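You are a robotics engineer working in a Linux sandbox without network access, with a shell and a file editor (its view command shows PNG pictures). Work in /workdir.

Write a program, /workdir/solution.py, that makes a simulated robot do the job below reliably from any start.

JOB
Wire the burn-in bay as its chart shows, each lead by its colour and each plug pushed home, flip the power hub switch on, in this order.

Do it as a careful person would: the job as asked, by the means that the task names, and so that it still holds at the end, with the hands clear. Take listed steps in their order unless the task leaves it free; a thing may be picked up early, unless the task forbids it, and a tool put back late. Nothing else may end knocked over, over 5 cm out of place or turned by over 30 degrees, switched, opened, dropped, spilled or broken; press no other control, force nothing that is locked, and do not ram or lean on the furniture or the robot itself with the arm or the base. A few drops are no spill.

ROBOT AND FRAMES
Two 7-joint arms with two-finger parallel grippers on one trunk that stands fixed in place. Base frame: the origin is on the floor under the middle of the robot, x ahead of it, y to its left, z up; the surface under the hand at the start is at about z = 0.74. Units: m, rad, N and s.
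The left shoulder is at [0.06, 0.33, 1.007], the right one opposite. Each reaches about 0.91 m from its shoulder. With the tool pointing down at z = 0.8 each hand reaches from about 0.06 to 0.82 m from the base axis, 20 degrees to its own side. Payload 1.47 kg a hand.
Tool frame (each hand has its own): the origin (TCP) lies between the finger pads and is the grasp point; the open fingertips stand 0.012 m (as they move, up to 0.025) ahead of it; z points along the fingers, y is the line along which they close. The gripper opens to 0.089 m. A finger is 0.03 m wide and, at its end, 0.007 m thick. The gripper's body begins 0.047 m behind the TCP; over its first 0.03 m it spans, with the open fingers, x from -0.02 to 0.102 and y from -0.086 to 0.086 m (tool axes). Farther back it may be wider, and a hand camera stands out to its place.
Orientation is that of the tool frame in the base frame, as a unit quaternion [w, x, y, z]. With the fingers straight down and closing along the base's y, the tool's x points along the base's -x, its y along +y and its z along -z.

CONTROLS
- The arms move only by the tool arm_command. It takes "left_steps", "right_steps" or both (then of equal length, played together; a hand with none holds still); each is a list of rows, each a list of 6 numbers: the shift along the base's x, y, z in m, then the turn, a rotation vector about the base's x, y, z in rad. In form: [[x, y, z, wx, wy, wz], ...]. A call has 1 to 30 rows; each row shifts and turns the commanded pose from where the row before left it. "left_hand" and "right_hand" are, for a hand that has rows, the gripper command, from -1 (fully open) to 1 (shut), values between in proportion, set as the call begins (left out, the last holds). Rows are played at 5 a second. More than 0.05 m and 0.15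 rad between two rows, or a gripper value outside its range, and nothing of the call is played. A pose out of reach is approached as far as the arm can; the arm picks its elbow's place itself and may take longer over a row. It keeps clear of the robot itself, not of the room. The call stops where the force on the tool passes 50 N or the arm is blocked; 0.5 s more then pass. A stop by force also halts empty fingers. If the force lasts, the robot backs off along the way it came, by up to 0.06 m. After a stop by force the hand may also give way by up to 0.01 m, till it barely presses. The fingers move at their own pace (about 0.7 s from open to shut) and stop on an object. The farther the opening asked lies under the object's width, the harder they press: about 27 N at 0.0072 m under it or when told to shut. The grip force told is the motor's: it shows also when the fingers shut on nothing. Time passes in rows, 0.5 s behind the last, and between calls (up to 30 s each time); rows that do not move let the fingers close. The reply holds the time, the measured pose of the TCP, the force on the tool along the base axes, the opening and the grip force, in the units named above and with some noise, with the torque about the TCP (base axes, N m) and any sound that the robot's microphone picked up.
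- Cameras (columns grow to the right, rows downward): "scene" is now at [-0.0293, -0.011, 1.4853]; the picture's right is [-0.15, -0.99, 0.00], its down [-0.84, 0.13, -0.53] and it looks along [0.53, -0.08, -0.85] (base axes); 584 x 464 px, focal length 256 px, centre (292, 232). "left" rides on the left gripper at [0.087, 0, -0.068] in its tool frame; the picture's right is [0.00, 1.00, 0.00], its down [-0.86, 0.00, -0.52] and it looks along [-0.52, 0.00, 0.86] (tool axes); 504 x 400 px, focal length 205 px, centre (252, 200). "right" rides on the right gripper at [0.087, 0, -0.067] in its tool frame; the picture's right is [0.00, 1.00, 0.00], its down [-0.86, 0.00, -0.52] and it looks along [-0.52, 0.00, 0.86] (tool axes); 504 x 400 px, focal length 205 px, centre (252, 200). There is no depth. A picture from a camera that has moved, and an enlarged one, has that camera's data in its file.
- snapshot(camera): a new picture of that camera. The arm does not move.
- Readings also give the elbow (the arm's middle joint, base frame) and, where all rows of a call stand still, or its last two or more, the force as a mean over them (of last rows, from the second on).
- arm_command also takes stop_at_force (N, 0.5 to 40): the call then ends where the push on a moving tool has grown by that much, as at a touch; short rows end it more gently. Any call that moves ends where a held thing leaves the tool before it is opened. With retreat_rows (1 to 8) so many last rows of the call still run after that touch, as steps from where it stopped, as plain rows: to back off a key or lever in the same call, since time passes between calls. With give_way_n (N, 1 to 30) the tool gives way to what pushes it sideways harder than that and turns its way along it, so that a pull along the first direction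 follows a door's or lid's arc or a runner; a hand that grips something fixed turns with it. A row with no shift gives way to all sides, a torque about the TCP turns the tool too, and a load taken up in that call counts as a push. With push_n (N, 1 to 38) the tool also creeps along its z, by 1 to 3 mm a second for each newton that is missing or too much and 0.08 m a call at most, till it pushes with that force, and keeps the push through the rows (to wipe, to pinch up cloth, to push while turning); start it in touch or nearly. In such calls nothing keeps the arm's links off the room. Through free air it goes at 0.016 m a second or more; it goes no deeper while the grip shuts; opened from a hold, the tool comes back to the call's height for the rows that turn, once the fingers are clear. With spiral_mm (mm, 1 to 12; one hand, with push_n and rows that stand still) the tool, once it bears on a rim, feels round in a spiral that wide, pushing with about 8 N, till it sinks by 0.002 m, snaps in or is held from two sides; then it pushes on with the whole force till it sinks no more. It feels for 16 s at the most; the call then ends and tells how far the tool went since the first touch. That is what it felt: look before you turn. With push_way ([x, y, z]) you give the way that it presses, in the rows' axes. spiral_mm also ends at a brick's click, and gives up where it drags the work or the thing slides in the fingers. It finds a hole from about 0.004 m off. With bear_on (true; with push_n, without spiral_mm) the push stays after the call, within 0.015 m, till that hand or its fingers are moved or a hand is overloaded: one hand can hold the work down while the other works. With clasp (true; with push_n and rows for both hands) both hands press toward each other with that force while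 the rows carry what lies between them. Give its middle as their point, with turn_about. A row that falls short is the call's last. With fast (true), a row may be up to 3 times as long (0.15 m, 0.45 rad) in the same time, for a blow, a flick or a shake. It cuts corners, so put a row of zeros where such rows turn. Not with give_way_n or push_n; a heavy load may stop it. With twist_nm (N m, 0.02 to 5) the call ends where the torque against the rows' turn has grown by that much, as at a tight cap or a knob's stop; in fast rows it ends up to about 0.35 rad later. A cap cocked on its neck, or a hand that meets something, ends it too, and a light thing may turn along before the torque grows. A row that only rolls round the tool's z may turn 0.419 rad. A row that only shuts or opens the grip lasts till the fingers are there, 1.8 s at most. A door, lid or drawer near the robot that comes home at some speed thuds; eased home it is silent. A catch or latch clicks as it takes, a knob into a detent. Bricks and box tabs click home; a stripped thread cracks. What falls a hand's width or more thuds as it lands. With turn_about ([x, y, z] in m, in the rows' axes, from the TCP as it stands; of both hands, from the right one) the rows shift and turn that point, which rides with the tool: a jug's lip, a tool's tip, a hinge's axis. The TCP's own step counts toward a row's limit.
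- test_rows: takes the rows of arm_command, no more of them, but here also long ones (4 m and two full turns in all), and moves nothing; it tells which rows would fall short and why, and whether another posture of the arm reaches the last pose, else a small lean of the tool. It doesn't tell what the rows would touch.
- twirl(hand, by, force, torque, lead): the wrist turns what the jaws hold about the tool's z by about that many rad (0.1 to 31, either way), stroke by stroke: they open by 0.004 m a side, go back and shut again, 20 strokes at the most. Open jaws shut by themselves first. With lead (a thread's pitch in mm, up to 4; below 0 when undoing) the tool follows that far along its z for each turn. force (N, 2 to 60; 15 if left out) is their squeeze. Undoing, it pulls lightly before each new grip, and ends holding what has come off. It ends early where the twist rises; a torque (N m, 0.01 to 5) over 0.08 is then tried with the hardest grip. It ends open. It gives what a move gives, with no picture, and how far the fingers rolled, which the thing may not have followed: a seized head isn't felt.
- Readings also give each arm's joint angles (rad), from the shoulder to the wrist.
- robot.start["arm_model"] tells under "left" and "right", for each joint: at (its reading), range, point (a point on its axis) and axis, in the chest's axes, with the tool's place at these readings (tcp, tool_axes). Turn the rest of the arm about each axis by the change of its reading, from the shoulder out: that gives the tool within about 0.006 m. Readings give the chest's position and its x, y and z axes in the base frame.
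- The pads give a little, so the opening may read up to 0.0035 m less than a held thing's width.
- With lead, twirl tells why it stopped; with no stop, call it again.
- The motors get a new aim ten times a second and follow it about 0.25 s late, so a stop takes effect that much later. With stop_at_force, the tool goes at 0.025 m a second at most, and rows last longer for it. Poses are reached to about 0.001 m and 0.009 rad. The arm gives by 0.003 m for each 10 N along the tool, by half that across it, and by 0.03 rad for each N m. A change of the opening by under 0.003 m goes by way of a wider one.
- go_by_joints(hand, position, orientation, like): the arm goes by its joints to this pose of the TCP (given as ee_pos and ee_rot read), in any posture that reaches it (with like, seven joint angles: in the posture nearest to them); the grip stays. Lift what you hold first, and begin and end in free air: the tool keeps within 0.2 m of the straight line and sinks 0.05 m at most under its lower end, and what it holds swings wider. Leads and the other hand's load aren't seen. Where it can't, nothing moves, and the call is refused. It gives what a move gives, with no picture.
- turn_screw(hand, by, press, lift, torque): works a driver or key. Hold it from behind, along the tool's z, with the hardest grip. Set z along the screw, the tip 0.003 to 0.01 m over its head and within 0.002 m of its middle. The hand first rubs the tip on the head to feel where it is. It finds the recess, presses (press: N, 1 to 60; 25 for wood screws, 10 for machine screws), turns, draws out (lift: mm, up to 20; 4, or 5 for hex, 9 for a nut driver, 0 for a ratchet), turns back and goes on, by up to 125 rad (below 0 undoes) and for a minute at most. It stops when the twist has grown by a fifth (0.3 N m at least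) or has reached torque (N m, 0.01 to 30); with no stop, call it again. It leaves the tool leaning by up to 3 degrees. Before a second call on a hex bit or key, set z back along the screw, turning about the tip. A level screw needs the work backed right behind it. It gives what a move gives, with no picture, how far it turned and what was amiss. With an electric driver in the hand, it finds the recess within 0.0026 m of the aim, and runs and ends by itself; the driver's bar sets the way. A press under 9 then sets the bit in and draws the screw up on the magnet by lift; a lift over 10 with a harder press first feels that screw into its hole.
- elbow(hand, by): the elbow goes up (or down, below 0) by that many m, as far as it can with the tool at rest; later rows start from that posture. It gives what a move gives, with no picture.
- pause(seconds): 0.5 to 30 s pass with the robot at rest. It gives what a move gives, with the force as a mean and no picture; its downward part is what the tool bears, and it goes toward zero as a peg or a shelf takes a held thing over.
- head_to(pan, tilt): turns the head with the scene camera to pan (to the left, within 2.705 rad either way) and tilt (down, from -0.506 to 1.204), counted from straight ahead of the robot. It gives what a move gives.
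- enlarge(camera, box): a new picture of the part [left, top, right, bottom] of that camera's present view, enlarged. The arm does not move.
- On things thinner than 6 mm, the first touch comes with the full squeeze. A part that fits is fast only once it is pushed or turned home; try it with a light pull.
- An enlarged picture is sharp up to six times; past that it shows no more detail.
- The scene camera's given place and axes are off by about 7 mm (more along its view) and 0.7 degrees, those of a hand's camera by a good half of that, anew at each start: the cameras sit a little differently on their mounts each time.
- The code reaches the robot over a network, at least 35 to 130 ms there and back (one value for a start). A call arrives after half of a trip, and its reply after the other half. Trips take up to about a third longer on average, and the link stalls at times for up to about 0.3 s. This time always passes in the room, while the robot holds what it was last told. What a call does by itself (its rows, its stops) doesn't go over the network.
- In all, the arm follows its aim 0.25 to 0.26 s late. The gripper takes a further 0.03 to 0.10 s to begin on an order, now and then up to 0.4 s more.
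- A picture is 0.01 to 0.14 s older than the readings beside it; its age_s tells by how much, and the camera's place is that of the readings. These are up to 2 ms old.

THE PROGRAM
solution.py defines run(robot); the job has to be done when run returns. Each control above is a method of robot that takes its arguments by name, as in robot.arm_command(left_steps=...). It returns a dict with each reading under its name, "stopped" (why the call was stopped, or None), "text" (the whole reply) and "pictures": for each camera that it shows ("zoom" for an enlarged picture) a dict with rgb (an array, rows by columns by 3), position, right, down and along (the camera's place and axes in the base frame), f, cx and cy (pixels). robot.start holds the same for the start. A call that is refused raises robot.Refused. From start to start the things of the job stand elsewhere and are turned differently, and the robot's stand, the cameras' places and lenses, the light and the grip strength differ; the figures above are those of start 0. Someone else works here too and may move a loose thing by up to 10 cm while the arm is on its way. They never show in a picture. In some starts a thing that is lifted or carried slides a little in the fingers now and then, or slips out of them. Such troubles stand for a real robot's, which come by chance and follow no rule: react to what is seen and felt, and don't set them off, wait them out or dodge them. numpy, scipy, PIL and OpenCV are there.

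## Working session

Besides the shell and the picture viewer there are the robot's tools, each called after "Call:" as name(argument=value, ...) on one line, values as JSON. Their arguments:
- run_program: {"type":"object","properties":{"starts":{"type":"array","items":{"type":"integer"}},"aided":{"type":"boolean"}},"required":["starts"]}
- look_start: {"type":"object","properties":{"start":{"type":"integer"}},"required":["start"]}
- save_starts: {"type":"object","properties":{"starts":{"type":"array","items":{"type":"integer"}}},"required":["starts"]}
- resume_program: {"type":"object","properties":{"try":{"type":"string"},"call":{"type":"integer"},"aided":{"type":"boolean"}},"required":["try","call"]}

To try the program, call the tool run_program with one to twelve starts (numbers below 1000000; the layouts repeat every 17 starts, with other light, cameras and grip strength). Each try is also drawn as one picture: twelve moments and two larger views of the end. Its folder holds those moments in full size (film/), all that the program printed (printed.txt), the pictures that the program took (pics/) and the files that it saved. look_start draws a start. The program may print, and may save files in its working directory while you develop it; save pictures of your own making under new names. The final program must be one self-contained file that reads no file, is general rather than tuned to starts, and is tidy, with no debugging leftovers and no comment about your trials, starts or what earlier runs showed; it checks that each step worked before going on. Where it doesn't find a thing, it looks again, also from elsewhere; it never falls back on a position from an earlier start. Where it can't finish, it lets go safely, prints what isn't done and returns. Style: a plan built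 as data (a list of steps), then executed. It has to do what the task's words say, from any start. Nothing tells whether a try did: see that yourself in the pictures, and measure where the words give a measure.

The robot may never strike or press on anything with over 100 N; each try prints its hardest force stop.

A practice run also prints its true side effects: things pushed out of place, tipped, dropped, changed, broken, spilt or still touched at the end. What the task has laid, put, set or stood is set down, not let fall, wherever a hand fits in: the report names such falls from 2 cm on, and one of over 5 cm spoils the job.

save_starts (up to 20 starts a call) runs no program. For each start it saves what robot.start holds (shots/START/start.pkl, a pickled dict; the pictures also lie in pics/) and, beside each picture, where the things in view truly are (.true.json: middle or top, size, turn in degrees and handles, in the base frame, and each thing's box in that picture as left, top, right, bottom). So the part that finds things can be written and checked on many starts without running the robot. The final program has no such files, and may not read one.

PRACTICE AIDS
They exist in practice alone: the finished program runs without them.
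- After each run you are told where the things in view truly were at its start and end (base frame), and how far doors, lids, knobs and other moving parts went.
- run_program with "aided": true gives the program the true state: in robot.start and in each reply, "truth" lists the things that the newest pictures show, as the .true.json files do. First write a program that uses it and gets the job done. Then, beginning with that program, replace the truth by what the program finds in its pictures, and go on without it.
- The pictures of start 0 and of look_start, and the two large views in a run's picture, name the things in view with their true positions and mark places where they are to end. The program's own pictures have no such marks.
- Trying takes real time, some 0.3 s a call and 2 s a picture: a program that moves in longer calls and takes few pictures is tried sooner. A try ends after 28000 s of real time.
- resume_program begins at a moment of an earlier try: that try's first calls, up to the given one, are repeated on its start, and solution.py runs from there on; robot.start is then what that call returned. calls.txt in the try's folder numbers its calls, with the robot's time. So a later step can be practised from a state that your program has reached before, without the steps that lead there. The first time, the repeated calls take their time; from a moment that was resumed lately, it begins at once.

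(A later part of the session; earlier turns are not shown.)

View /workdir/dev/g.png

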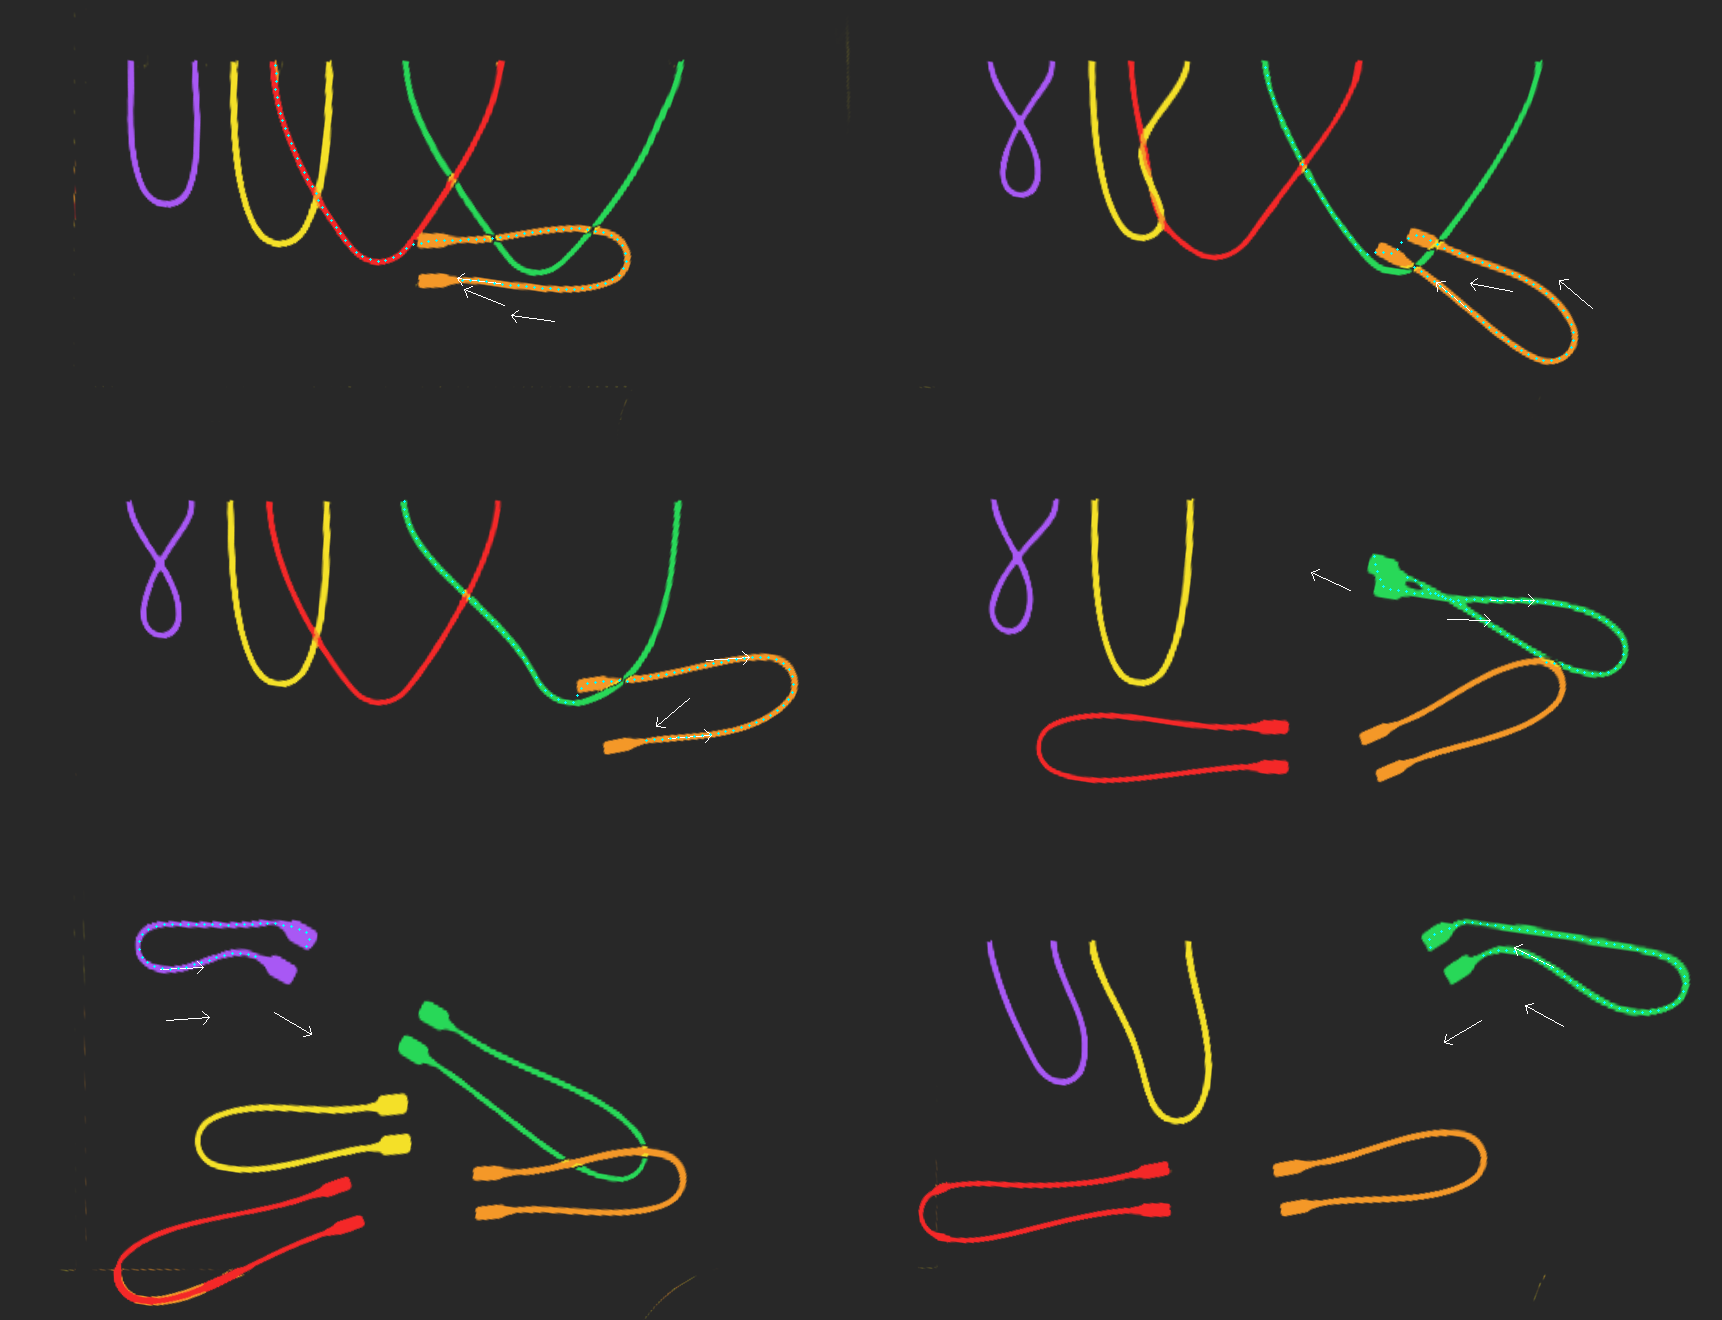

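```bash
cd /workdir && ls && wc -l dev/src/*.py solution.py && cat dev/src/a_base.py
```

```text
__pycache__
dev
pics
runs
shots
solution.py
start0
   406 dev/src/a_base.py
   190 dev/src/b_bay.py
   269 dev/src/c_see.py
   636 dev/src/d_job.py
  1535 solution.py
  3036 total
"""Wires the burn-in bay as its chart shows and then switches the power hub on.

The head camera finds the bay, reads the chart and surveys the leads. The hand cameras are
calibrated on the bay's own row of sockets; they measure each plug on the bench, in the
fingers and in its socket. A plug is held from above, with the hand camera over its tip.
"""
from collections import Counter, namedtuple
from functools import lru_cache
from itertools import combinations, product

import cv2
import numpy as np
from scipy import ndimage
from scipy.optimize import least_squares
from scipy.spatial.transform import Rotation

# --------------------------------------------------------------------------- the equipment

# The bay's frame starts at the hub's middle socket: x into the devices, y to the left, z up.
Socket = namedtuple("Socket", "name kind along")
SOCKETS = [
    Socket("drive dock USB", "usb", 0.392),
    Socket("black computer USB", "usb", 0.331),
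    Socket("black computer NET", "net", 0.294),
    Socket("black computer 12 V", "power", 0.257),
    Socket("network switch 1", "net", 0.202),
    Socket("network switch 2", "net", 0.166),
    Socket("network switch 3", "net", 0.130),
    Socket("network switch 4", "net", 0.094),
    Socket("power hub A", "power", 0.038),
    Socket("power hub B", "power", 0.0),
    Socket("power hub C", "power", -0.038),
    Socket("white computer USB", "usb", -0.097),
    Socket("white computer NET", "net", -0.134),
    Socket("white computer 12 V", "power", -0.171),
]
SOCKET_HALF_SIZE = {"usb": (0.0072, 0.0035), "net": (0.0072, 0.0053), "power": (0.0038, 0.0038)}
SOCKET_HEIGHT = 0.038
BENCH_GUESS = 0.74
BLUE_BOX = {"along": 0.148, "width": 0.146}
CHART_PANEL_WIDTH = 0.152
# Boxes, as their extents in x, y and z: the row of devices, and the two that stand taller.
DEVICES = [((0.0, 0.105), (-0.194, 0.42), (-0.026, 0.024)), ((0.0, 0.105), (-0.059, 0.059), (0.0, 0.027)),
           ((0.0, 0.105), (0.235, 0.349), (0.0, 0.029))]
BOARD = ((-0.010, 0.125), (-0.205, 0.432), (-0.038, -0.025))
KNOB = ((0.042, 0.062), (-0.016, 0.016), (0.030, 0.046))
SIDE_WALL = ((-1.0, 1.0), (-1.0, -0.315), (-1.0, 1.0))
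KNOB_OFF, KNOB_TRAVEL, KNOB_THICKNESS = np.array([0.052, 0.008, 0.039]), 0.016, 0.007
BENCH_X, BENCH_Y = (-0.45, 0.04), (-0.33, 0.53)  # where leads are looked for

# A plug's frame starts at its shoulder, where the tip leaves the body: x along the tip, z up.
Shape = namedtuple("Shape", "width height tip tip_width tip_height round")
SHAPES = {
    "usb": Shape(0.016, 0.009, 0.009, 0.012, 0.0045, False),
    "net": Shape(0.015, 0.012, 0.013, 0.0117, 0.008, False),
    "power": Shape(0.012, 0.012, 0.010, 0.0055, 0.0055, True),
}
BODY, BOOT, CABLE = 0.028, 0.010, 0.004
LEAD_SLACK = 0.23  # a cable is about this much longer than its sockets are apart
GRIP_BACK = 0.0185  # from a plug's shoulder to the middle of the fingers

# Hues of the leads in degrees, in the order of the chart's list.
HUES = {"purple": 272, "yellow": 47, "green": 132, "red": 2, "orange": 25}
BLUE_HUE = 216
DIM_CHROMA = 50  # in shade this deep, a lead's hue may pass for its neighbour's
GLOW_REACH = 0.015  # how far a lead's colour tints the bench
PLUG_SCORE = 0.8
TRACE_STEP = 0.004

MAX_GAP = 0.089
FINGER_WIDTH, FINGER_THICKNESS, FINGER_REACH = 0.030, 0.007, 0.025
# A finger's outline, from its tip up: height over the TCP, reach outward from its pad, half width.
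FINGER_OUTLINE = np.array([(-FINGER_REACH, FINGER_THICKNESS, 0.015), (-0.0165, 0.0135, 0.015),
                           (0.015, 0.0135, 0.015), (0.021, 0.017, 0.015), (0.0305, 0.033, 0.008),
                           (0.0425, 0.052, 0.008)])
PARK = {"left": (0.40, 0.36, 1.05), "right": (0.45, -0.33, 1.10)}
ELBOW_CLEAR, ELBOW_LIMIT = -0.295, -0.325  # the right elbow's y, on account of the side wall
SWIVELS = (0.0, 0.4, -0.4, 0.8, -0.8, 1.2, -1.2, 1.6, 2.0)  # angles of the upper arm's roll
FLIP = np.diag([1.0, -1.0, -1.0])


class Trouble(Exception):
    """A step could not be done."""


# -------------------------------------------------------------------------------- geometry

def turn(yaw=0.0, pitch=0.0, roll=0.0):
    return Rotation.from_euler("ZYX", [yaw, pitch, roll]).as_matrix()


def angles_of(matrix):
    return Rotation.from_matrix(matrix).as_euler("ZYX")


def spin(vector):
    return cv2.Rodrigues(np.asarray(vector, float))[0]


def wrap(angle):
    return (angle + np.pi) % (2 * np.pi) - np.pi


def heading(yaw):
    return np.array([np.cos(yaw), np.sin(yaw), 0.0])


def ramp(values, low, high):
    return np.clip((values - low) / (high - low), 0.0, 1.0)


def floats(values):
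    return [float(v) for v in values]


class Frame:
    """A place and a set of axes."""

    def __init__(self, origin, axes):
        self.origin, self.axes = np.array(origin, float), np.array(axes, float)

    def out(self, points):
        return np.asarray(points, float) @ self.axes.T + self.origin

    def into(self, points):
        return (np.asarray(points, float) - self.origin) @ self.axes

    def __matmul__(self, other):
        return Frame(self.out(other.origin), self.axes @ other.axes)

    def inverse(self):
        return Frame(-self.origin @ self.axes, self.axes.T)

    @property
    def yaw(self):
        return np.arctan2(self.axes[1, 0], self.axes[0, 0])


class Picture:
    """A picture with its camera's pose; the mount error (shift, turn) corrects that pose."""

    def __init__(self, data, camera, error=np.zeros(6)):
        self.data, self.camera, self.rgb = data, camera, np.asarray(data["rgb"])
        self.f, self.centre = data["f"], np.array([data["cx"], data["cy"]]) - 0.5
        given = Frame(data["position"], np.array([data["right"], data["down"], data["along"]]).T)
        self.frame = given @ Frame(error[:3], spin(error[3:]))
        self.size = np.array(self.rgb.shape[1::-1])

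    def corrected(self, error):
        return Picture(self.data, self.camera, error)

    def project(self, points):
        local = self.frame.into(points)
        return local[..., :2] / np.maximum(local[..., 2:], 1e-3) * self.f + self.centre

    def on_level(self, pixels, height):
        """Where the rays through these pixels meet a level plane."""
        flat = (np.asarray(pixels, float) - self.centre) / self.f
        rays = np.concatenate([flat, np.ones_like(flat[..., :1])], -1) @ self.frame.axes.T
        return self.frame.origin + rays * (height - self.frame.origin[2]) / rays[..., 2:]

    def shows(self, points, margin=2):
        pixels = self.project(points)
        return np.all((pixels > margin) & (pixels < self.size - margin), -1)

    def sample(self, points, image=None):
        """The image's values at a grid of points in space."""
        pixels = np.clip(self.project(points), -1e4, 1e4).astype(np.float32)
        image = self.rgb if image is None else image
        return cv2.remap(image, pixels[..., 0], pixels[..., 1], cv2.INTER_LINEAR)

    def blank(self, image, corners):
        """Clears the part of an image that shows a box."""
        ends = np.array(list(combinations(corners, 2)))
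        points = np.linspace(ends[:, 0], ends[:, 1], 30).reshape(-1, 3)
        points = points[self.frame.into(points)[:, 2] > 0.01]
        if len(points) > 2:
            cv2.fillConvexPoly(image, cv2.convexHull(np.round(self.project(points)).astype(np.int32)), 0.0)


# ---------------------------------------------------------------------------------- motion

def rows_between(start, end, step):
    """The rows that lead straight from one aim (place, angles) to another."""
    shift, change = np.subtract(end[0], start[0]), np.subtract(end[1], start[1])
    count = 1 + int(max(np.linalg.norm(shift) / step, np.linalg.norm(change) / 0.12))
    axes = [turn(*angles) for angles in np.linspace(start[1], end[1], count + 1)]
    return [floats(np.r_[shift / count, cv2.Rodrigues(b @ a.T)[0].ravel()]) for a, b in zip(axes, axes[1:])]


class Arm:
    """One arm. Its aim is a place and (yaw, pitch, roll); all zero is down, camera ahead."""

    def __init__(self, rig, side):
        self.rig, self.side = rig, side
        self.sign = 1 if side == "right" else -1
        self.model = rig.robot.start["arm_model"][side]
        self.chest = np.array(rig.reply["chest position"])
        self.shoulder = self.chest + self.model["point"][0]
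        self.limits = np.array(self.model["range"]).T
        self.parked = False
        self.angles = np.zeros(3)
        self.take_measured_aim()

    def read(self, name):
        return self.rig.reply[f"{self.side}_{name}"]

    @property
    def gap(self):
        return self.read("finger_gap")

    @property
    def hand(self):
        """The measured TCP, with axes turned so that z points up the fingers."""
        axes = Rotation.from_quat(np.roll(self.read("ee_rot"), -1)).as_matrix() @ FLIP
        return Frame(self.read("ee_pos"), axes)

    def take_measured_aim(self):
        angles = angles_of(self.hand.axes)
        angles[0] = self.angles[0] + wrap(angles[0] - self.angles[0])
        self.place, self.angles = self.hand.origin, angles

    def bearing(self, place):
        return np.arctan2(place[1] - self.shoulder[1], place[0] - self.shoulder[0])

    def forward(self, joints):
        """The TCP's frame, the elbow's place and the Jacobian at these joint angles."""
        link, points, axes = Frame(self.chest, np.eye(3)), [], []
        for point, axis, rest, joint in zip(self.model["point"], self.model["axis"],
                                            self.model["at"], joints):
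            points.append(link.out(point))
            axes.append(link.axes @ axis)
            turned = spin(np.array(axis) * (joint - rest))
            link = link @ Frame(point - turned @ point, turned)
        tool = link @ Frame(self.model["tcp"], np.array(self.model["tool_axes"]).T)
        return tool, points[3], np.c_[np.cross(axes, tool.origin - points), axes].T

    def posture(self, place, angles, swivel):
        """Joint angles for an aim, with the upper arm rolled this far; None if out of reach."""
        axes, bearing = turn(*angles) @ FLIP, self.bearing(place)
        weights = np.array([1, 1, 1, 0.3, 0.3, 0.3, 0.01])

        def misfit(joints):
            tool = self.forward(joints)[0]
            return weights * np.r_[tool.origin - place, cv2.Rodrigues(tool.axes @ axes.T)[0].ravel(),
                                   joints[2] - swivel]

        low, high = self.limits[0] + 0.04, self.limits[1] - 0.04
        seed = [self.sign * bearing - swivel, -0.3 * swivel, swivel, 2.0, 0, 0.8,
                self.sign * (bearing - angles[0])]
        fit = least_squares(misfit, np.clip(seed, low + 0.01, high - 0.01),
                            lambda joints: weights[:, None] * np.r_[self.forward(joints)[2], np.eye(7)[2:3]],
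                            bounds=(low, high), max_nfev=40)
        return fit.x if np.linalg.norm(fit.fun) < 0.001 else None

    def elbow_room(self, joints, route):
        """The elbow's least y along a route of aims, if the joints turn as little as they can.

        Less is counted beyond a joint's limit and near a singularity, where the elbow may swing.
        """
        least = self.forward(joints)[1][1]
        for start, end in zip(route, route[1:]):
            for row in rows_between(start, end, 0.008):
                _, elbow, jacobian = self.forward(joints)
                joints = joints + np.linalg.pinv(jacobian, 0.003) @ row
                beyond = max(0.0, *(self.limits[0] - joints), *(joints - self.limits[1]))
                cramped = max(0.0, 0.1 - np.linalg.norm(jacobian, -2))
                least = min(least, elbow[1] - 0.2 * beyond - 3 * cramped)
        return least

    def best_posture(self, route, sway):
        """The posture at a route's start that keeps the elbow off the wall, and the room left.

        On the way into it, the tool may be at most so far from that start.
        """
        now, best = np.array(self.read("joint angles")), (None, -1.0)
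        for swivel in SWIVELS:
            joints = self.posture(*route[0], swivel)
            way = [] if joints is None else [self.forward(between) for between in np.linspace(now, joints, 9)]
            if way and all(np.linalg.norm(tool.origin - route[0][0]) < sway for tool, _, _ in way):
                ys = [elbow[1] for _, elbow, _ in way]
                room = (min(ELBOW_CLEAR, self.elbow_room(joints, route))
                        - 3 * max(0.0, min(ELBOW_LIMIT - 0.01, ys[0]) - min(ys)))
                if room > best[1] + 0.003:
                    best = joints, room
                if room >= ELBOW_CLEAR:
                    break
        return best

    def go_by_joints(self, place, angles, joints):
        quaternion = np.roll(Rotation.from_matrix(turn(*angles) @ FLIP).as_quat(), 1)
        try:
            reply = self.rig.call("go_by_joints", hand=self.side, position=floats(place),
                                  orientation=floats(quaternion), like=floats(joints))
        except self.rig.robot.Refused:
            return False
        self.place, self.angles, self.parked = np.array(place), np.array(angles), False
        if reply["stopped"]:
            self.take_measured_aim()
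        return not reply["stopped"]

    def travel(self, place, angles, onward=()):
        """Goes through free air, into a posture for going on to some places. False if it cannot."""
        angles = [self.bearing(place) + self.wrist(place, angles[0]), angles[1], angles[2]]
        joints, _ = self.best_posture([(stop, angles) for stop in (place, *onward)], np.inf)
        return joints is not None and self.go_by_joints(place, angles, joints)

    def spare_wall(self, route):
        """In free air: changes the posture if the elbow would drift to the wall along a route."""
        route = [(self.place, self.angles), *route]
        room = self.elbow_room(self.read("joint angles"), route)
        if room < ELBOW_LIMIT:
            joints, better = self.best_posture(route, 0.025)
            trace("spare", room, better)
            if better > room + 0.005:
                self.go_by_joints(self.place, self.angles, joints)

    def wrist(self, place, yaw):
        """About how far the last joint is turned with the hand upright at this place."""
        return wrap(yaw - self.bearing(place))

    def reaches(self, place, yaw):
        """Whether the upright hand can work at this place, with room to spare in the wrist."""
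        distance = np.linalg.norm((place - self.shoulder)[:2])
        return 0.22 < distance < 0.705 and abs(self.wrist(place, yaw)) < 2.85

    def move(self, place=None, angles=None, gap=None, step=0.03, rest=0, **options):
        """Moves in a straight line, then rests for some rows. False if the move was stopped."""
        place = self.place if place is None else np.array(place, float)
        angles = self.angles if angles is None else np.array(angles, float)
        rows = rows_between((self.place, self.angles), (place, angles), step) + [[0.0] * 6] * rest
        if gap is not None:
            options[f"{self.side}_hand"] = float(1 - 2 * gap / MAX_GAP)
        start, self.parked = self.angles, False
        for first in range(0, len(rows), 30):
            options[f"{self.side}_steps"] = rows[first:first + 30]
            reply = self.rig.call("arm_command", **options)
            if reply["stopped"] or "push_n" in options:
                self.angles = (start + angles) / 2
                self.take_measured_aim()
                return not reply["stopped"]
        self.place, self.angles = place, angles
        return True

    def follow(self, route, onward, **options):
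        """Moves from aim to aim, sparing the wall from there on and for the aims to come after."""
        for index, aim in enumerate(route):
            if not self.move(*aim, **options):
                return False
            self.spare_wall((route + onward)[index + 1:index + 3])
        return True

    def shift(self, by, **options):
        return self.move(self.place + by, **options)

    def rise(self, height, **options):
        return self.place[2] >= height or self.move([self.place[0], self.place[1], height], **options)

    def park(self):
        if not self.parked:
            self.parked = self.travel(PARK[self.side], np.zeros(3))


class Rig:
    """The robot's arms and cameras, with its latest reply."""

    def __init__(self, robot):
        self.robot, self.reply, self.sounds = robot, robot.start, []
        self.arms = {side: Arm(self, side) for side in ("left", "right")}
        self.views = {name: Picture(data, name) for name, data in robot.start["pictures"].items()}
        self.errors = {name: np.zeros(6) for name in self.views}
        self.mounts = {side: arm.hand.inverse() @ self.views[side].frame
                       for side, arm in self.arms.items()}

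    def call(self, control, **arguments):
        reply = getattr(self.robot, control)(**arguments)
        if "left_ee_pos" in reply:
            self.reply = reply
            self.sounds += [line for line in reply["text"].splitlines() if line.startswith("heard")]
        return reply

    def snapshot(self, camera):
        self.views[camera] = Picture(self.call("snapshot", camera=camera)["pictures"][camera], camera)
        return self.views[camera].corrected(self.errors[camera])

    def close_up(self, camera, points):
        """An enlarged picture of the part of the view that holds these points."""
        view = self.views[camera].corrected(self.errors[camera])
        if camera in self.arms:
            view.frame = self.lens(camera, self.arms[camera].hand)
        pixels = view.project(points).reshape(-1, 2)
        low, high = np.clip([pixels.min(0), pixels.max(0)], 0, view.size)
        half = view.size / 2 * np.clip(max((high - low) / view.size), 1 / 6, 1)
        if half[0] > 0.45 * view.size[0]:
            return self.snapshot(camera)
        middle = np.clip((low + high) / 2, half, view.size - half)
        box = [int(round(v)) for v in np.r_[middle - half, middle + half]]
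        data = self.call("enlarge", camera=camera, box=box)["pictures"]["zoom"]
        return Picture(data, camera, self.errors[camera])

    def lens(self, side, hand):
        """The frame of a hand's camera when the hand is at this frame."""
        error = self.errors[side]
        return hand @ self.mounts[side] @ Frame(error[:3], spin(error[3:]))
```

```bash
cd /workdir && sed -n 1,420p dev/src/d_job.py
```

```text
# --------------------------------------------------------------------------------- the job

HEAD_POSES = ((-0.15, 0.95), (0.25, 0.9), (-0.5, 0.9), (0.0, 0.65), (0.7, 0.8), (-0.9, 0.8))
# Views of the sockets for a hand camera: the hand's yaw and forward tilt, the view's heading.
CALIBRATION_VIEWS = ((2.5, 0.2, -0.45), (1.2, 0.45, -0.2), (-1.2, 0.45, 0.2), (-2.5, 0.2, 0.45))
CALIBRATION_SPOT = {"left": 0.2, "right": 0.03}

# Heights over the bench: of the TCP, and of the fingertips as they close.
TRAVEL_HEIGHT, LOOK_HEIGHT, CARRY_HEIGHT, GRIP_HEIGHT = 0.19, 0.12, 0.070, FINGER_REACH + 0.0015
AT_PLUG, AT_CABLE, OVER_CABLE = 0.0015, 0.0005, CABLE + 0.0003
# Near the devices the hand may lean away from them by these angles.
PLUG_LEANS, CABLE_LEANS = np.radians([0, 5, 10]), np.radians([0, 5])
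STAND_OFF = 0.11  # a carried plug is turned and lined up this far from the sockets
SNAG_FORCE = 5.0  # less than it takes to pull a seated plug out
TRIES = 12

LIFTING_LENGTH = 0.15  # a plug on a longer piece of cable is dragged, not lifted

# A hold on a cable: the length and the points from the plug to there, its frame, the arm, and
# whether the plug is to be lifted by it.
Pinch = namedtuple("Pinch", "length points frame arm lifted")


def shifted(frame, forward, left=0.0):
    return frame @ Frame([forward, left, 0], np.eye(3))


@lru_cache(maxsize=None)
def gripper_points(opening):
    """Points on the outside of the fingers and under the gripper's body, in the hand's frame."""
    heights, outward, half_width = FINGER_OUTLINE.T
    fingers = [(share * np.interp(z, heights, half_width), side * (opening / 2 + np.interp(z, heights, outward)), z)
               for z in np.linspace(heights[0], heights[-1], 46) for share in (-1, 0, 1) for side in (-1, 1)]
    return np.r_[fingers, box_corners(np.linspace(-0.03, 0.102, 11), np.linspace(-0.07, 0.07, 11), [0.047])]


def dragged(points, goal):
    """Where the first link of a chain of points ends up when its last point is drawn to a goal."""
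    links, chain = np.linalg.norm(np.diff(points, axis=0), axis=1), points.copy()
    for chain[-1] in np.linspace(points[-1], goal, 8):
        for index in reversed(range(len(links))):
            link = chain[index] - chain[index + 1]
            chain[index] = chain[index + 1] + link * min(1.0, links[index] / (np.linalg.norm(link) + 1e-9))
    return Frame(chain[0], turn(np.arctan2(*(chain[0] - chain[1])[1::-1])))


class Job:
    """What is known of the bay, and the steps that wire it."""

    def __init__(self, robot):
        self.rig = Rig(robot)
        self.arms = list(self.rig.arms.values())
        self.bay, self.bench, self.sightings, self.wiring = None, (BENCH_GUESS, 0.01), [], {}
        self.head_pose, self.seated, self.setbacks, self.lifts, self.draws = HEAD_POSES[0], {}, [], 0, 0

    @property
    def level(self):
        return self.bay.origin[2] - SOCKET_HEIGHT

    def over(self, place, height):
        return np.array([place[0], place[1], self.level + height])

    def home(self, socket):
        """The frame of a plug that is home in a socket."""
        return self.bay @ Frame(socket_place(socket), np.eye(3))

    def clear_hands(self):
        for arm in self.arms:
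            if self.bay:
                arm.rise(self.level + TRAVEL_HEIGHT)
            arm.park()

    def aim_head(self, pose):
        self.rig.call("head_to", pan=pose[0], tilt=pose[1])
        return self.rig.snapshot("scene")

    def hover(self, arm, place, yaw, opening):
        """Brings the upright hand to rest over a place."""
        for other in self.arms:
            if other is not arm:
                other.park()
        arm.rise(self.level + TRAVEL_HEIGHT)
        if not (arm.travel(self.over(place, TRAVEL_HEIGHT), [yaw, 0, 0], [self.over(place, GRIP_HEIGHT)])
                and arm.move(self.over(place, LOOK_HEIGHT), gap=opening, rest=3)):
            raise Trouble("the hand did not get there")

    def survey(self):
        self.clear_hands()
        corners = self.bay.out(box_corners((0.0, -0.38), (0.47, -0.32), [-SOCKET_HEIGHT]))
        return BenchMap(self.rig.close_up("scene", corners), self.bay, self.seated)

    def look_down(self, arm, frame, xs, ys):
        picture = self.rig.close_up(arm.side, frame.out(box_corners(xs, ys, [0])))
        return BenchMap(picture, self.bay, self.seated)

    # ------------------------------------------------------------------ finding one's way

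    def sight(self, picture, bay, depth_range):
        """Adds the sockets that a picture shows to the calibration. False if too few fit."""
        depths = np.arange(-depth_range, depth_range + 0.001, 0.006)
        found = find_sockets(picture, match_socket_row(picture, bay, depths, 0.03, 0.04)[1], 0.003)
        if len(found) < (9 if picture.camera == "scene" else 4):
            return False
        bay, errors, misses = adjust(self.sightings + [(picture, found)], bay, self.rig.errors, self.bench)
        if max(misses) > 0.0012:
            return False
        self.sightings.append((picture, found))
        self.bay, self.rig.errors = bay, errors
        return True

    def find_bay(self):
        self.clear_hands()
        for pose in HEAD_POSES:
            for guess in bay_guesses(self.aim_head(pose)):
                row = self.rig.close_up("scene", guess.out([[0, 0.44, 0], [0, -0.22, 0]]))
                if self.sight(row, guess, 0.0):
                    self.head_pose = pose
                    return
        raise Trouble("no row of sockets is in sight")

    def read_wiring(self):
        poses = [self.head_pose] + list(HEAD_POSES)
        for pose in poses:
            view = self.aim_head(pose)
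            for pixels in blobs(picture_blue(view), 60):
                middle = view.on_level(pixels.mean(0), self.level + 0.18)
                if self.bay.into(middle)[0] > 0.05:
                    around = middle + self.bay.axes[:, 1] * [[0.25], [-0.27]]
                    self.wiring = dict(read_chart(self.rig.close_up("scene", around)) or ())
                    if self.wiring:
                        self.aim_head(self.head_pose)
                        return
        raise Trouble("the chart cannot be read")

    def calibrate(self, side):
        """Finds how a hand's camera sits, from views of the sockets with the hand turned."""
        arm, good = self.rig.arms[side], set()
        arm.move(gap=0.0)
        for (along, distance), view in product(((0.0, 0.23), (-0.06, 0.26), (0.05, 0.21)), CALIBRATION_VIEWS):
            yaw, tilt, look = view
            target = self.bay.out([0, CALIBRATION_SPOT[side] + along, 0])
            ahead = (self.bay.yaw + arm.bearing(target)) / 2
            axes = turn(ahead, -tilt) @ turn(yaw)
            place = target - turn(ahead + look, 0.85)[:, 0] * distance - axes @ self.rig.mounts[side].origin
            place[2] = max(place[2], self.level + 0.15)
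            if view not in good and arm.travel(place, angles_of(axes)) and arm.move(rest=3):
                picture = self.rig.close_up(side, target + self.bay.axes[:, 1] * [[0.15], [-0.15]])
                if self.sight(picture, self.bay, 0.012 if good else 0.036):
                    good.add(view)
        self.clear_hands()
        if len(good) < 3:
            raise Trouble(f"the {side} camera does not see the sockets")

    def feel_bench(self):
        """Touches a bare spot of the bench, which fixes its height and that of the sockets."""
        arm, bench = self.rig.arms["left"], self.survey()
        spots = [shifted(self.bay, x, y) for x, y in product((-0.12, -0.18, -0.24, -0.3), np.arange(0.1, 0.42, 0.03))]
        for spot in sorted(spots, key=lambda spot: bench.area(bench.any, spot, (-0.04, 0.04), (-0.03, 0.03)))[:6]:
            if arm.reaches(spot.origin, spot.yaw):
                self.hover(arm, spot.origin, spot.yaw, 0.012)
                arm.move(self.over(spot.origin, FINGER_REACH + 0.016))
                touched = not arm.move(self.over(spot.origin, FINGER_REACH - 0.006), step=0.001, stop_at_force=3)
                level = arm.hand.origin[2] - FINGER_REACH
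                trace("level", touched, level, self.level, arm.read("wrist_force"))
                arm.rise(self.level + LOOK_HEIGHT)
                if touched and abs(level - self.level) < 0.003:
                    self.bench = (level, 0.0001)
                    self.bay, self.rig.errors, _ = adjust(self.sightings, self.bay, self.rig.errors, self.bench)
                    return
        raise Trouble("the bench is not where the cameras see it")

    # ---------------------------------------------------------------------- choosing a plug

    def fits(self, hand, opening):
        """Whether the hand keeps clear of everything fixed."""
        x, y, z = self.bay.into(hand.out(gripper_points(opening))).T
        solids = [*DEVICES, BOARD, KNOB, SIDE_WALL, *map(seated_solid, self.seated)]
        return not any(np.any((x > xs[0] - 0.002) & (x < xs[1] + 0.002) & (y > ys[0] - 0.002)
                              & (y < ys[1] + 0.002) & (z < zs[1] + 0.001)) for xs, ys, zs in solids)

    def stance(self, grip, opening, height=AT_PLUG, leans=PLUG_LEANS):
        """The most upright frame of the hand that has its fingertips at a grip; None if none fits."""
        for lean in leans:
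            axes = turn(grip.yaw, 0, -np.copysign(lean, np.sin(grip.yaw - self.bay.yaw)))
            tips = self.over(grip.origin, max(height, (opening / 2 + FINGER_THICKNESS) * np.sin(lean)))
            hand = Frame(tips + FINGER_REACH * axes[:, 2], axes)
            if self.fits(hand, opening):
                return hand
        return None

    def can_fetch(self, arm, plug, socket, opening):
        grip = shifted(plug, -GRIP_BACK)
        return (arm.reaches(grip.origin, grip.yaw) and self.stance(grip, opening) is not None
                and arm.reaches(shifted(self.home(socket), -GRIP_BACK).origin, self.bay.yaw))

    def setbacks_at(self, place):
        return sum(np.linalg.norm((place - other)[:2]) < 0.015 for other in self.setbacks)

    def find_plugs(self, colour, shape):
        """Surveys the bench with the head camera, else with a hand camera from several places."""
        bench = self.survey()
        posts = [(arm, self.bay.out([x, y, 0])) for x in (-0.16, -0.3)
                 for arm, ys in zip(self.arms, ((0.36, 0.18), (0.0, -0.16))) for y in ys]
        while True:
            plugs = [found for found in bench.plugs(colour, shape) if self.setbacks_at(found[1].origin) < 6]
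            if plugs or not posts:
                return bench, plugs
            arm, place = posts.pop(0)
            self.clear_hands()
            if arm.travel(self.over(place, TRAVEL_HEIGHT), [arm.bearing(place) + 2.6 * arm.sign, 0, 0]):
                arm.move(gap=MAX_GAP, rest=3)
                bench = BenchMap(self.rig.snapshot(arm.side), self.bay, self.seated)

    def forward_pull(self, plug, socket):
        """How far a plug goes its own way to a socket; that much, its twin is dragged along."""
        return plug.into(self.home(socket).origin)[0]

    def choose(self, bench, colour, plugs, sockets, shape):
        """The handiest of the likely plugs, the socket for it and the arm."""
        likeliest = [plug for _, plug in plugs[:len(sockets)]]
        wired = set(self.seated.values()) - {colour}
        pinned = [plug for plug in likeliest if bench.crossing(wired, colour, shape, plug, 0.12)]

        def cost(choice):
            (score, plug), socket, arm = choice
            twins = [other for other in likeliest if other is not plug]
            on_left = sum(plug.into(twin.origin)[1] for twin in twins) < 0
            crossed = on_left != (socket.along == max(s.along for s in sockets))
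            grip = shifted(plug, -GRIP_BACK)
            return (3.0 * (not self.can_fetch(arm, plug, socket, shape.width + 0.006)) + 1.0 * (plug in pinned)
                    + 3.5 * (plug not in likeliest) - 5 * min(score, 1.1) + self.setbacks_at(plug.origin)
                    + 0.4 * crossed + 12 * len(twins) * (self.forward_pull(plug, socket)
                                                         - min(self.forward_pull(plug, s) for s in sockets))
                    + bench.under_fingers(bench.any, grip, shape.width + 0.008, shape.width + 0.012) / 400
                    + np.linalg.norm(self.home(socket).origin - arm.shoulder))

        (_, plug), socket, arm = min(product(plugs, sockets, self.arms), key=cost)
        return plug, socket, arm

    def look_closely(self, arm, colour, shape, plug):
        """Measures a plug from over it, following it if it has been moved."""
        for _ in range(3):
            self.hover(arm, plug.out([-GRIP_BACK, 0, 0]), plug.yaw, shape.width + 0.012)
            bench = self.look_down(arm, plug, (-0.11, 0.05), (-0.06, 0.06))
            likely = [seen for score, seen in bench.plugs(colour, shape) if score > 0.95]
            for seen in sorted(likely, key=lambda seen: np.linalg.norm(seen.origin - plug.origin)):
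                seen, filled = fit_plug(bench.picture, colour, shape, seen, (0.004, 0.004, 0.0005, 0.15, 0.01))
                if filled > 0.85:
                    break
            else:
                self.setbacks += [plug.origin] * 2
                raise Trouble("no plug lies where one seemed to")
            settled = np.linalg.norm(seen.origin - plug.origin) < 0.02 and abs(wrap(seen.yaw - plug.yaw)) < 0.5
            plug = seen
            if settled or not arm.reaches(plug.origin, plug.yaw):
                break
        return bench, plug

    def plan_grip(self, bench, shape, plug):
        """The hand's frame and opening for taking a plug, with the least under the fingers; or None."""
        grip, options = shifted(plug, -GRIP_BACK), []
        for opening in shape.width + np.array([0.011, 0.006]):
            landed_on, squeezed = (bench.under_fingers(bench.any, grip, shape.width, gap)
                                   for gap in (opening, shape.width))
            hand = self.stance(grip, opening, OVER_CABLE if landed_on + squeezed > 10 else AT_PLUG)
            if hand and bench.under_fingers(bench.bulk, grip, shape.width, opening) < 10:
                options.append((landed_on - 1000 * opening + 100 * abs(angles_of(hand.axes)[2]), hand, opening))
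        return min(options, key=lambda option: option[0])[1:] if options else None

    # ---------------------------------------------------------------------- handling a plug

    def land(self, arm, hand, opening):
        """Comes straight down to a frame of the hand, with the fingers open."""
        angles = angles_of(hand.axes)
        angles[0] = arm.angles[0] + wrap(angles[0] - arm.angles[0])
        arm.move(self.over(hand.origin, LOOK_HEIGHT - 0.03), angles, gap=opening, rest=1)
        arm.spare_wall([(hand.origin, angles)])
        if arm.move(hand.origin + [0, 0, 0.008], step=0.006, stop_at_force=6):
            arm.move(hand.origin, step=0.002, stop_at_force=5)
        if arm.hand.origin[2] > hand.origin[2] + 0.0045:
            raise Trouble("the fingers came down on something")

    def lift_off(self, arm):
        """Takes the open fingers up, and shakes off a cable that hangs on them."""
        for _ in range(3):
            start = arm.place
            if arm.rise(self.level + LOOK_HEIGHT, step=0.01, stop_at_force=SNAG_FORCE - 1):
                return
            arm.move(start, step=0.01, stop_at_force=SNAG_FORCE)
            arm.move(gap=arm.gap + 0.008, rest=3)

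    def put_down(self, arm):
        """Lowers whatever the fingers hold onto the bench and lets go of it."""
        if arm.gap > 0.001 and arm.read("finger_force") > 8:
            arm.move(self.over(arm.place, min(GRIP_HEIGHT, arm.place[2] - self.level)), step=0.004, stop_at_force=4)
            arm.move(gap=arm.gap + 0.008, rest=3)
        self.lift_off(arm)

    def in_fingers(self, arm, colour, shape, guess, spreads):
        """Measures a plug that lies between the fingers."""
        picture = self.rig.close_up(arm.side, guess.out(box_corners((-0.04, 0.02), (-0.02, 0.02), [0])))
        fingers = [arm.hand.out(box_corners((-FINGER_WIDTH / 2, FINGER_WIDTH / 2),
                                            (side * (arm.gap / 2 - 0.0007), side * 0.03), (-FINGER_REACH, 0.01)))
                   for side in (-1, 1)]
        seen, filled = fit_plug(picture, colour, shape, guess, spreads, fingers)
        change = guess.inverse() @ seen
        trace("hold", change.origin * 1000, np.degrees(angles_of(change.axes)), filled)
        if filled < 0.75:
            raise Trouble("the plug is not between the fingers")
        return seen

    def grasp(self, arm, shape, plug, hand, opening):
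        """Closes the fingers on a plug; returns its frame in the hand."""
        self.land(arm, hand, opening)
        arm.move(gap=0.0, rest=4)
        if arm.gap > shape.width + 0.0017 and arm.place[2] < self.level + FINGER_REACH + CABLE:
            arm.move(gap=opening + 0.006, rest=2)
            arm.move(self.over(arm.place, FINGER_REACH + OVER_CABLE), rest=1)
            arm.move(gap=0.0, rest=4)
        held = Frame(arm.hand.into(plug.origin) * [1, 0, 1], np.eye(3))
        trace("grasped", arm.gap, held.origin * 1000)
        if abs(arm.gap - shape.width) > 0.0017:
            raise Trouble("the fingers do not hold the plug squarely")
        return held

    def carry(self, arm, socket, height):
        """Takes the held plug low over the bench to a place in front of its socket."""
        lifted, square = self.over(arm.place, CARRY_HEIGHT), np.array([self.bay.yaw, 0, 0])
        out = self.bay.out(np.minimum(self.bay.into(lifted), [-STAND_OFF, np.inf, np.inf]))
        ready, home = self.bay.out([[-STAND_OFF, socket.along, height], [-GRIP_BACK, socket.along, height]])
        route = [(lifted, arm.angles), (out, arm.angles), ((out + ready) / 2, (arm.angles + square) / 2),
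                 (ready, square)]
        onward = [(home, square), (self.over(home, TRAVEL_HEIGHT), square)]
        if not arm.follow(route, onward, step=0.01, stop_at_force=SNAG_FORCE):
            raise Trouble("the plug was held back or lost on the way")
        arm.move(rest=2)

    def snaps_in(self, arm, spiral):
        """Pushes the held plug toward the devices, feeling round for its socket."""
        heard = len(self.rig.sounds)
        arm.move(rest=4, push_n=18, push_way=floats(self.bay.axes[:, 0]), spiral_mm=spiral)
        return any("snap" in sound for sound in self.rig.sounds[heard:])

    def push_home(self, arm, shape, held, socket):
        """Feels the held plug into its socket and pushes until it snaps in."""
        way = self.bay.axes[:, 0]
        for spiral, pitch in ((4, 0.0), (8, -angles_of(held.axes)[1])):
            angles = [self.bay.yaw, pitch, 0]
            home = self.bay.out([shape.tip, socket.along, 0]) - turn(*angles) @ held.out([shape.tip, 0, 0])
            if not arm.move(home - way * (shape.tip + 0.006), angles, step=0.01, rest=1, stop_at_force=8):
                arm.shift(-way * 0.003)
            arm.move(home + way * 0.005, step=0.002, stop_at_force=6)
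            trace("touch", (arm.hand.origin - home) * 1000, arm.read("elbow"))
            snapped = self.snaps_in(arm, spiral)
            trace("pushed", (arm.hand.origin - home) * 1000, snapped)
            if not snapped and (home - arm.hand.origin) @ way < shape.tip / 2:
                arm.move(gap=shape.width + 0.004, rest=3)
                arm.move(gap=0.0, rest=4)
                snapped = self.snaps_in(arm, 2)
                trace("again", (arm.hand.origin - home) * 1000, snapped)
            if snapped:
                return
            arm.shift(-way * (shape.tip + 0.005), step=0.003)
        arm.move(self.bay.out([-STAND_OFF, socket.along, -held.origin[2]]), [self.bay.yaw, 0, 0])
        raise Trouble("the plug did not snap in")

    def release(self, arm, shape):
        arm.move(gap=shape.width + 0.009, rest=3)
        arm.shift(-0.002 * self.bay.axes[:, 0])
        self.lift_off(arm)

    def fetch(self, arm, colour, shape, plug, socket, grip):
        """Picks a plug up and seats it."""
        held = self.grasp(arm, shape, plug, *grip)
        self.carry(arm, socket, -held.origin[2])
        seen = self.in_fingers(arm, colour, shape, arm.hand @ held, (0.002, 0.0005, 0.002, 0.01, 0.1))
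        self.push_home(arm, shape, arm.hand.inverse() @ seen, socket)
        self.seated[socket] = colour
        self.release(arm, shape)

    # -------------------------------------------------------------- freeing a plug by its cable

    def pinches(self, bench, colour, plug, least):
        """Places to pinch a plug's cable at least so far from the plug, the best first."""
        from_anchor = [bench.trace(colour, self.home(socket))[:20:-1] for socket in self.anchors(colour)]
        points, found = np.concatenate([bench.trace(colour, plug)] + from_anchor), []
        for index in range(4, min(len(points) - 3, 95)):
            way = points[index - 3] - points[index + 3]
            grip = Frame(points[index], turn(np.arctan2(way[1], way[0])))
            length = TRACE_STEP * index + BOOT + BODY
            chain = np.r_[[self.over(plug.origin, CABLE / 2)], points[index % 8:index + 1:8]]
            crowding = max(0.0, bench.area(bench.any, grip, (-0.017, 0.017), (-0.017, 0.017)) - 190)
            doubt = (length + (crowding + bench.under_fingers(bench.any, grip, 0.009, 0.014)) / 500
                     + 0.05 * self.setbacks_at(grip.origin)
                     + 0.2 * (1 - bench.values(bench.masks[colour], points[index - 3:index + 4]).mean()))
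            for arm, flip in product(self.arms, (0, np.pi)):
                hold = grip @ Frame(np.zeros(3), turn(flip))
                if (length > least and arm.reaches(hold.origin, hold.yaw)
                        and self.stance(hold, 0.02, AT_CABLE, CABLE_LEANS)):
                    found.append((doubt + 0.01 * abs(arm.wrist(hold.origin, hold.yaw))
                                  + 0.1 * np.linalg.norm(hold.origin - arm.shoulder),
                                  Pinch(length, chain, hold, arm, not least and length < LIFTING_LENGTH)))
        return [pinch for _, pinch in sorted(found, key=lambda option: option[0])]

    def laying_place(self, bench, colour, plug, sockets, pinch, least):
        """Where to take a pinched cable so that its plug comes to lie in the open, at least so far off."""
        arm, start, options = pinch.arm, pinch.frame, []
        clutter = cv2.blur(bench.any if pinch.lifted else np.maximum(bench.others(colour), bench.bulk), (51, 51))
        yaw = arm.bearing(start.origin) + arm.wrist(start.origin, start.yaw)
        for x, y, swing in product(np.arange(-0.28, -0.07 if pinch.lifted else -0.15, 0.02),
                                   np.arange(-0.25, 0.45, 0.03),
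                                   np.arange(-3, 4) * np.pi / 8 if pinch.lifted else [0.0]):
            goal = Frame(self.over(self.bay.out([x, y, 0]), CABLE / 2), turn(yaw + swing))
            if arm.reaches(goal.origin, goal.yaw) and abs(yaw + swing - arm.bearing(goal.origin)) < np.pi:
                end = goal @ start.inverse() @ plug if pinch.lifted else dragged(pinch.points, goal.origin)
                depth, along, _ = self.bay.into(end.out([-BODY / 2, 0, 0]))
                reach = max([np.hypot(x, y - anchor.along) for anchor in self.anchors(colour)], default=0.0)
                cost = (np.linalg.norm(goal.origin - start.origin) + 0.1 * abs(swing)
```

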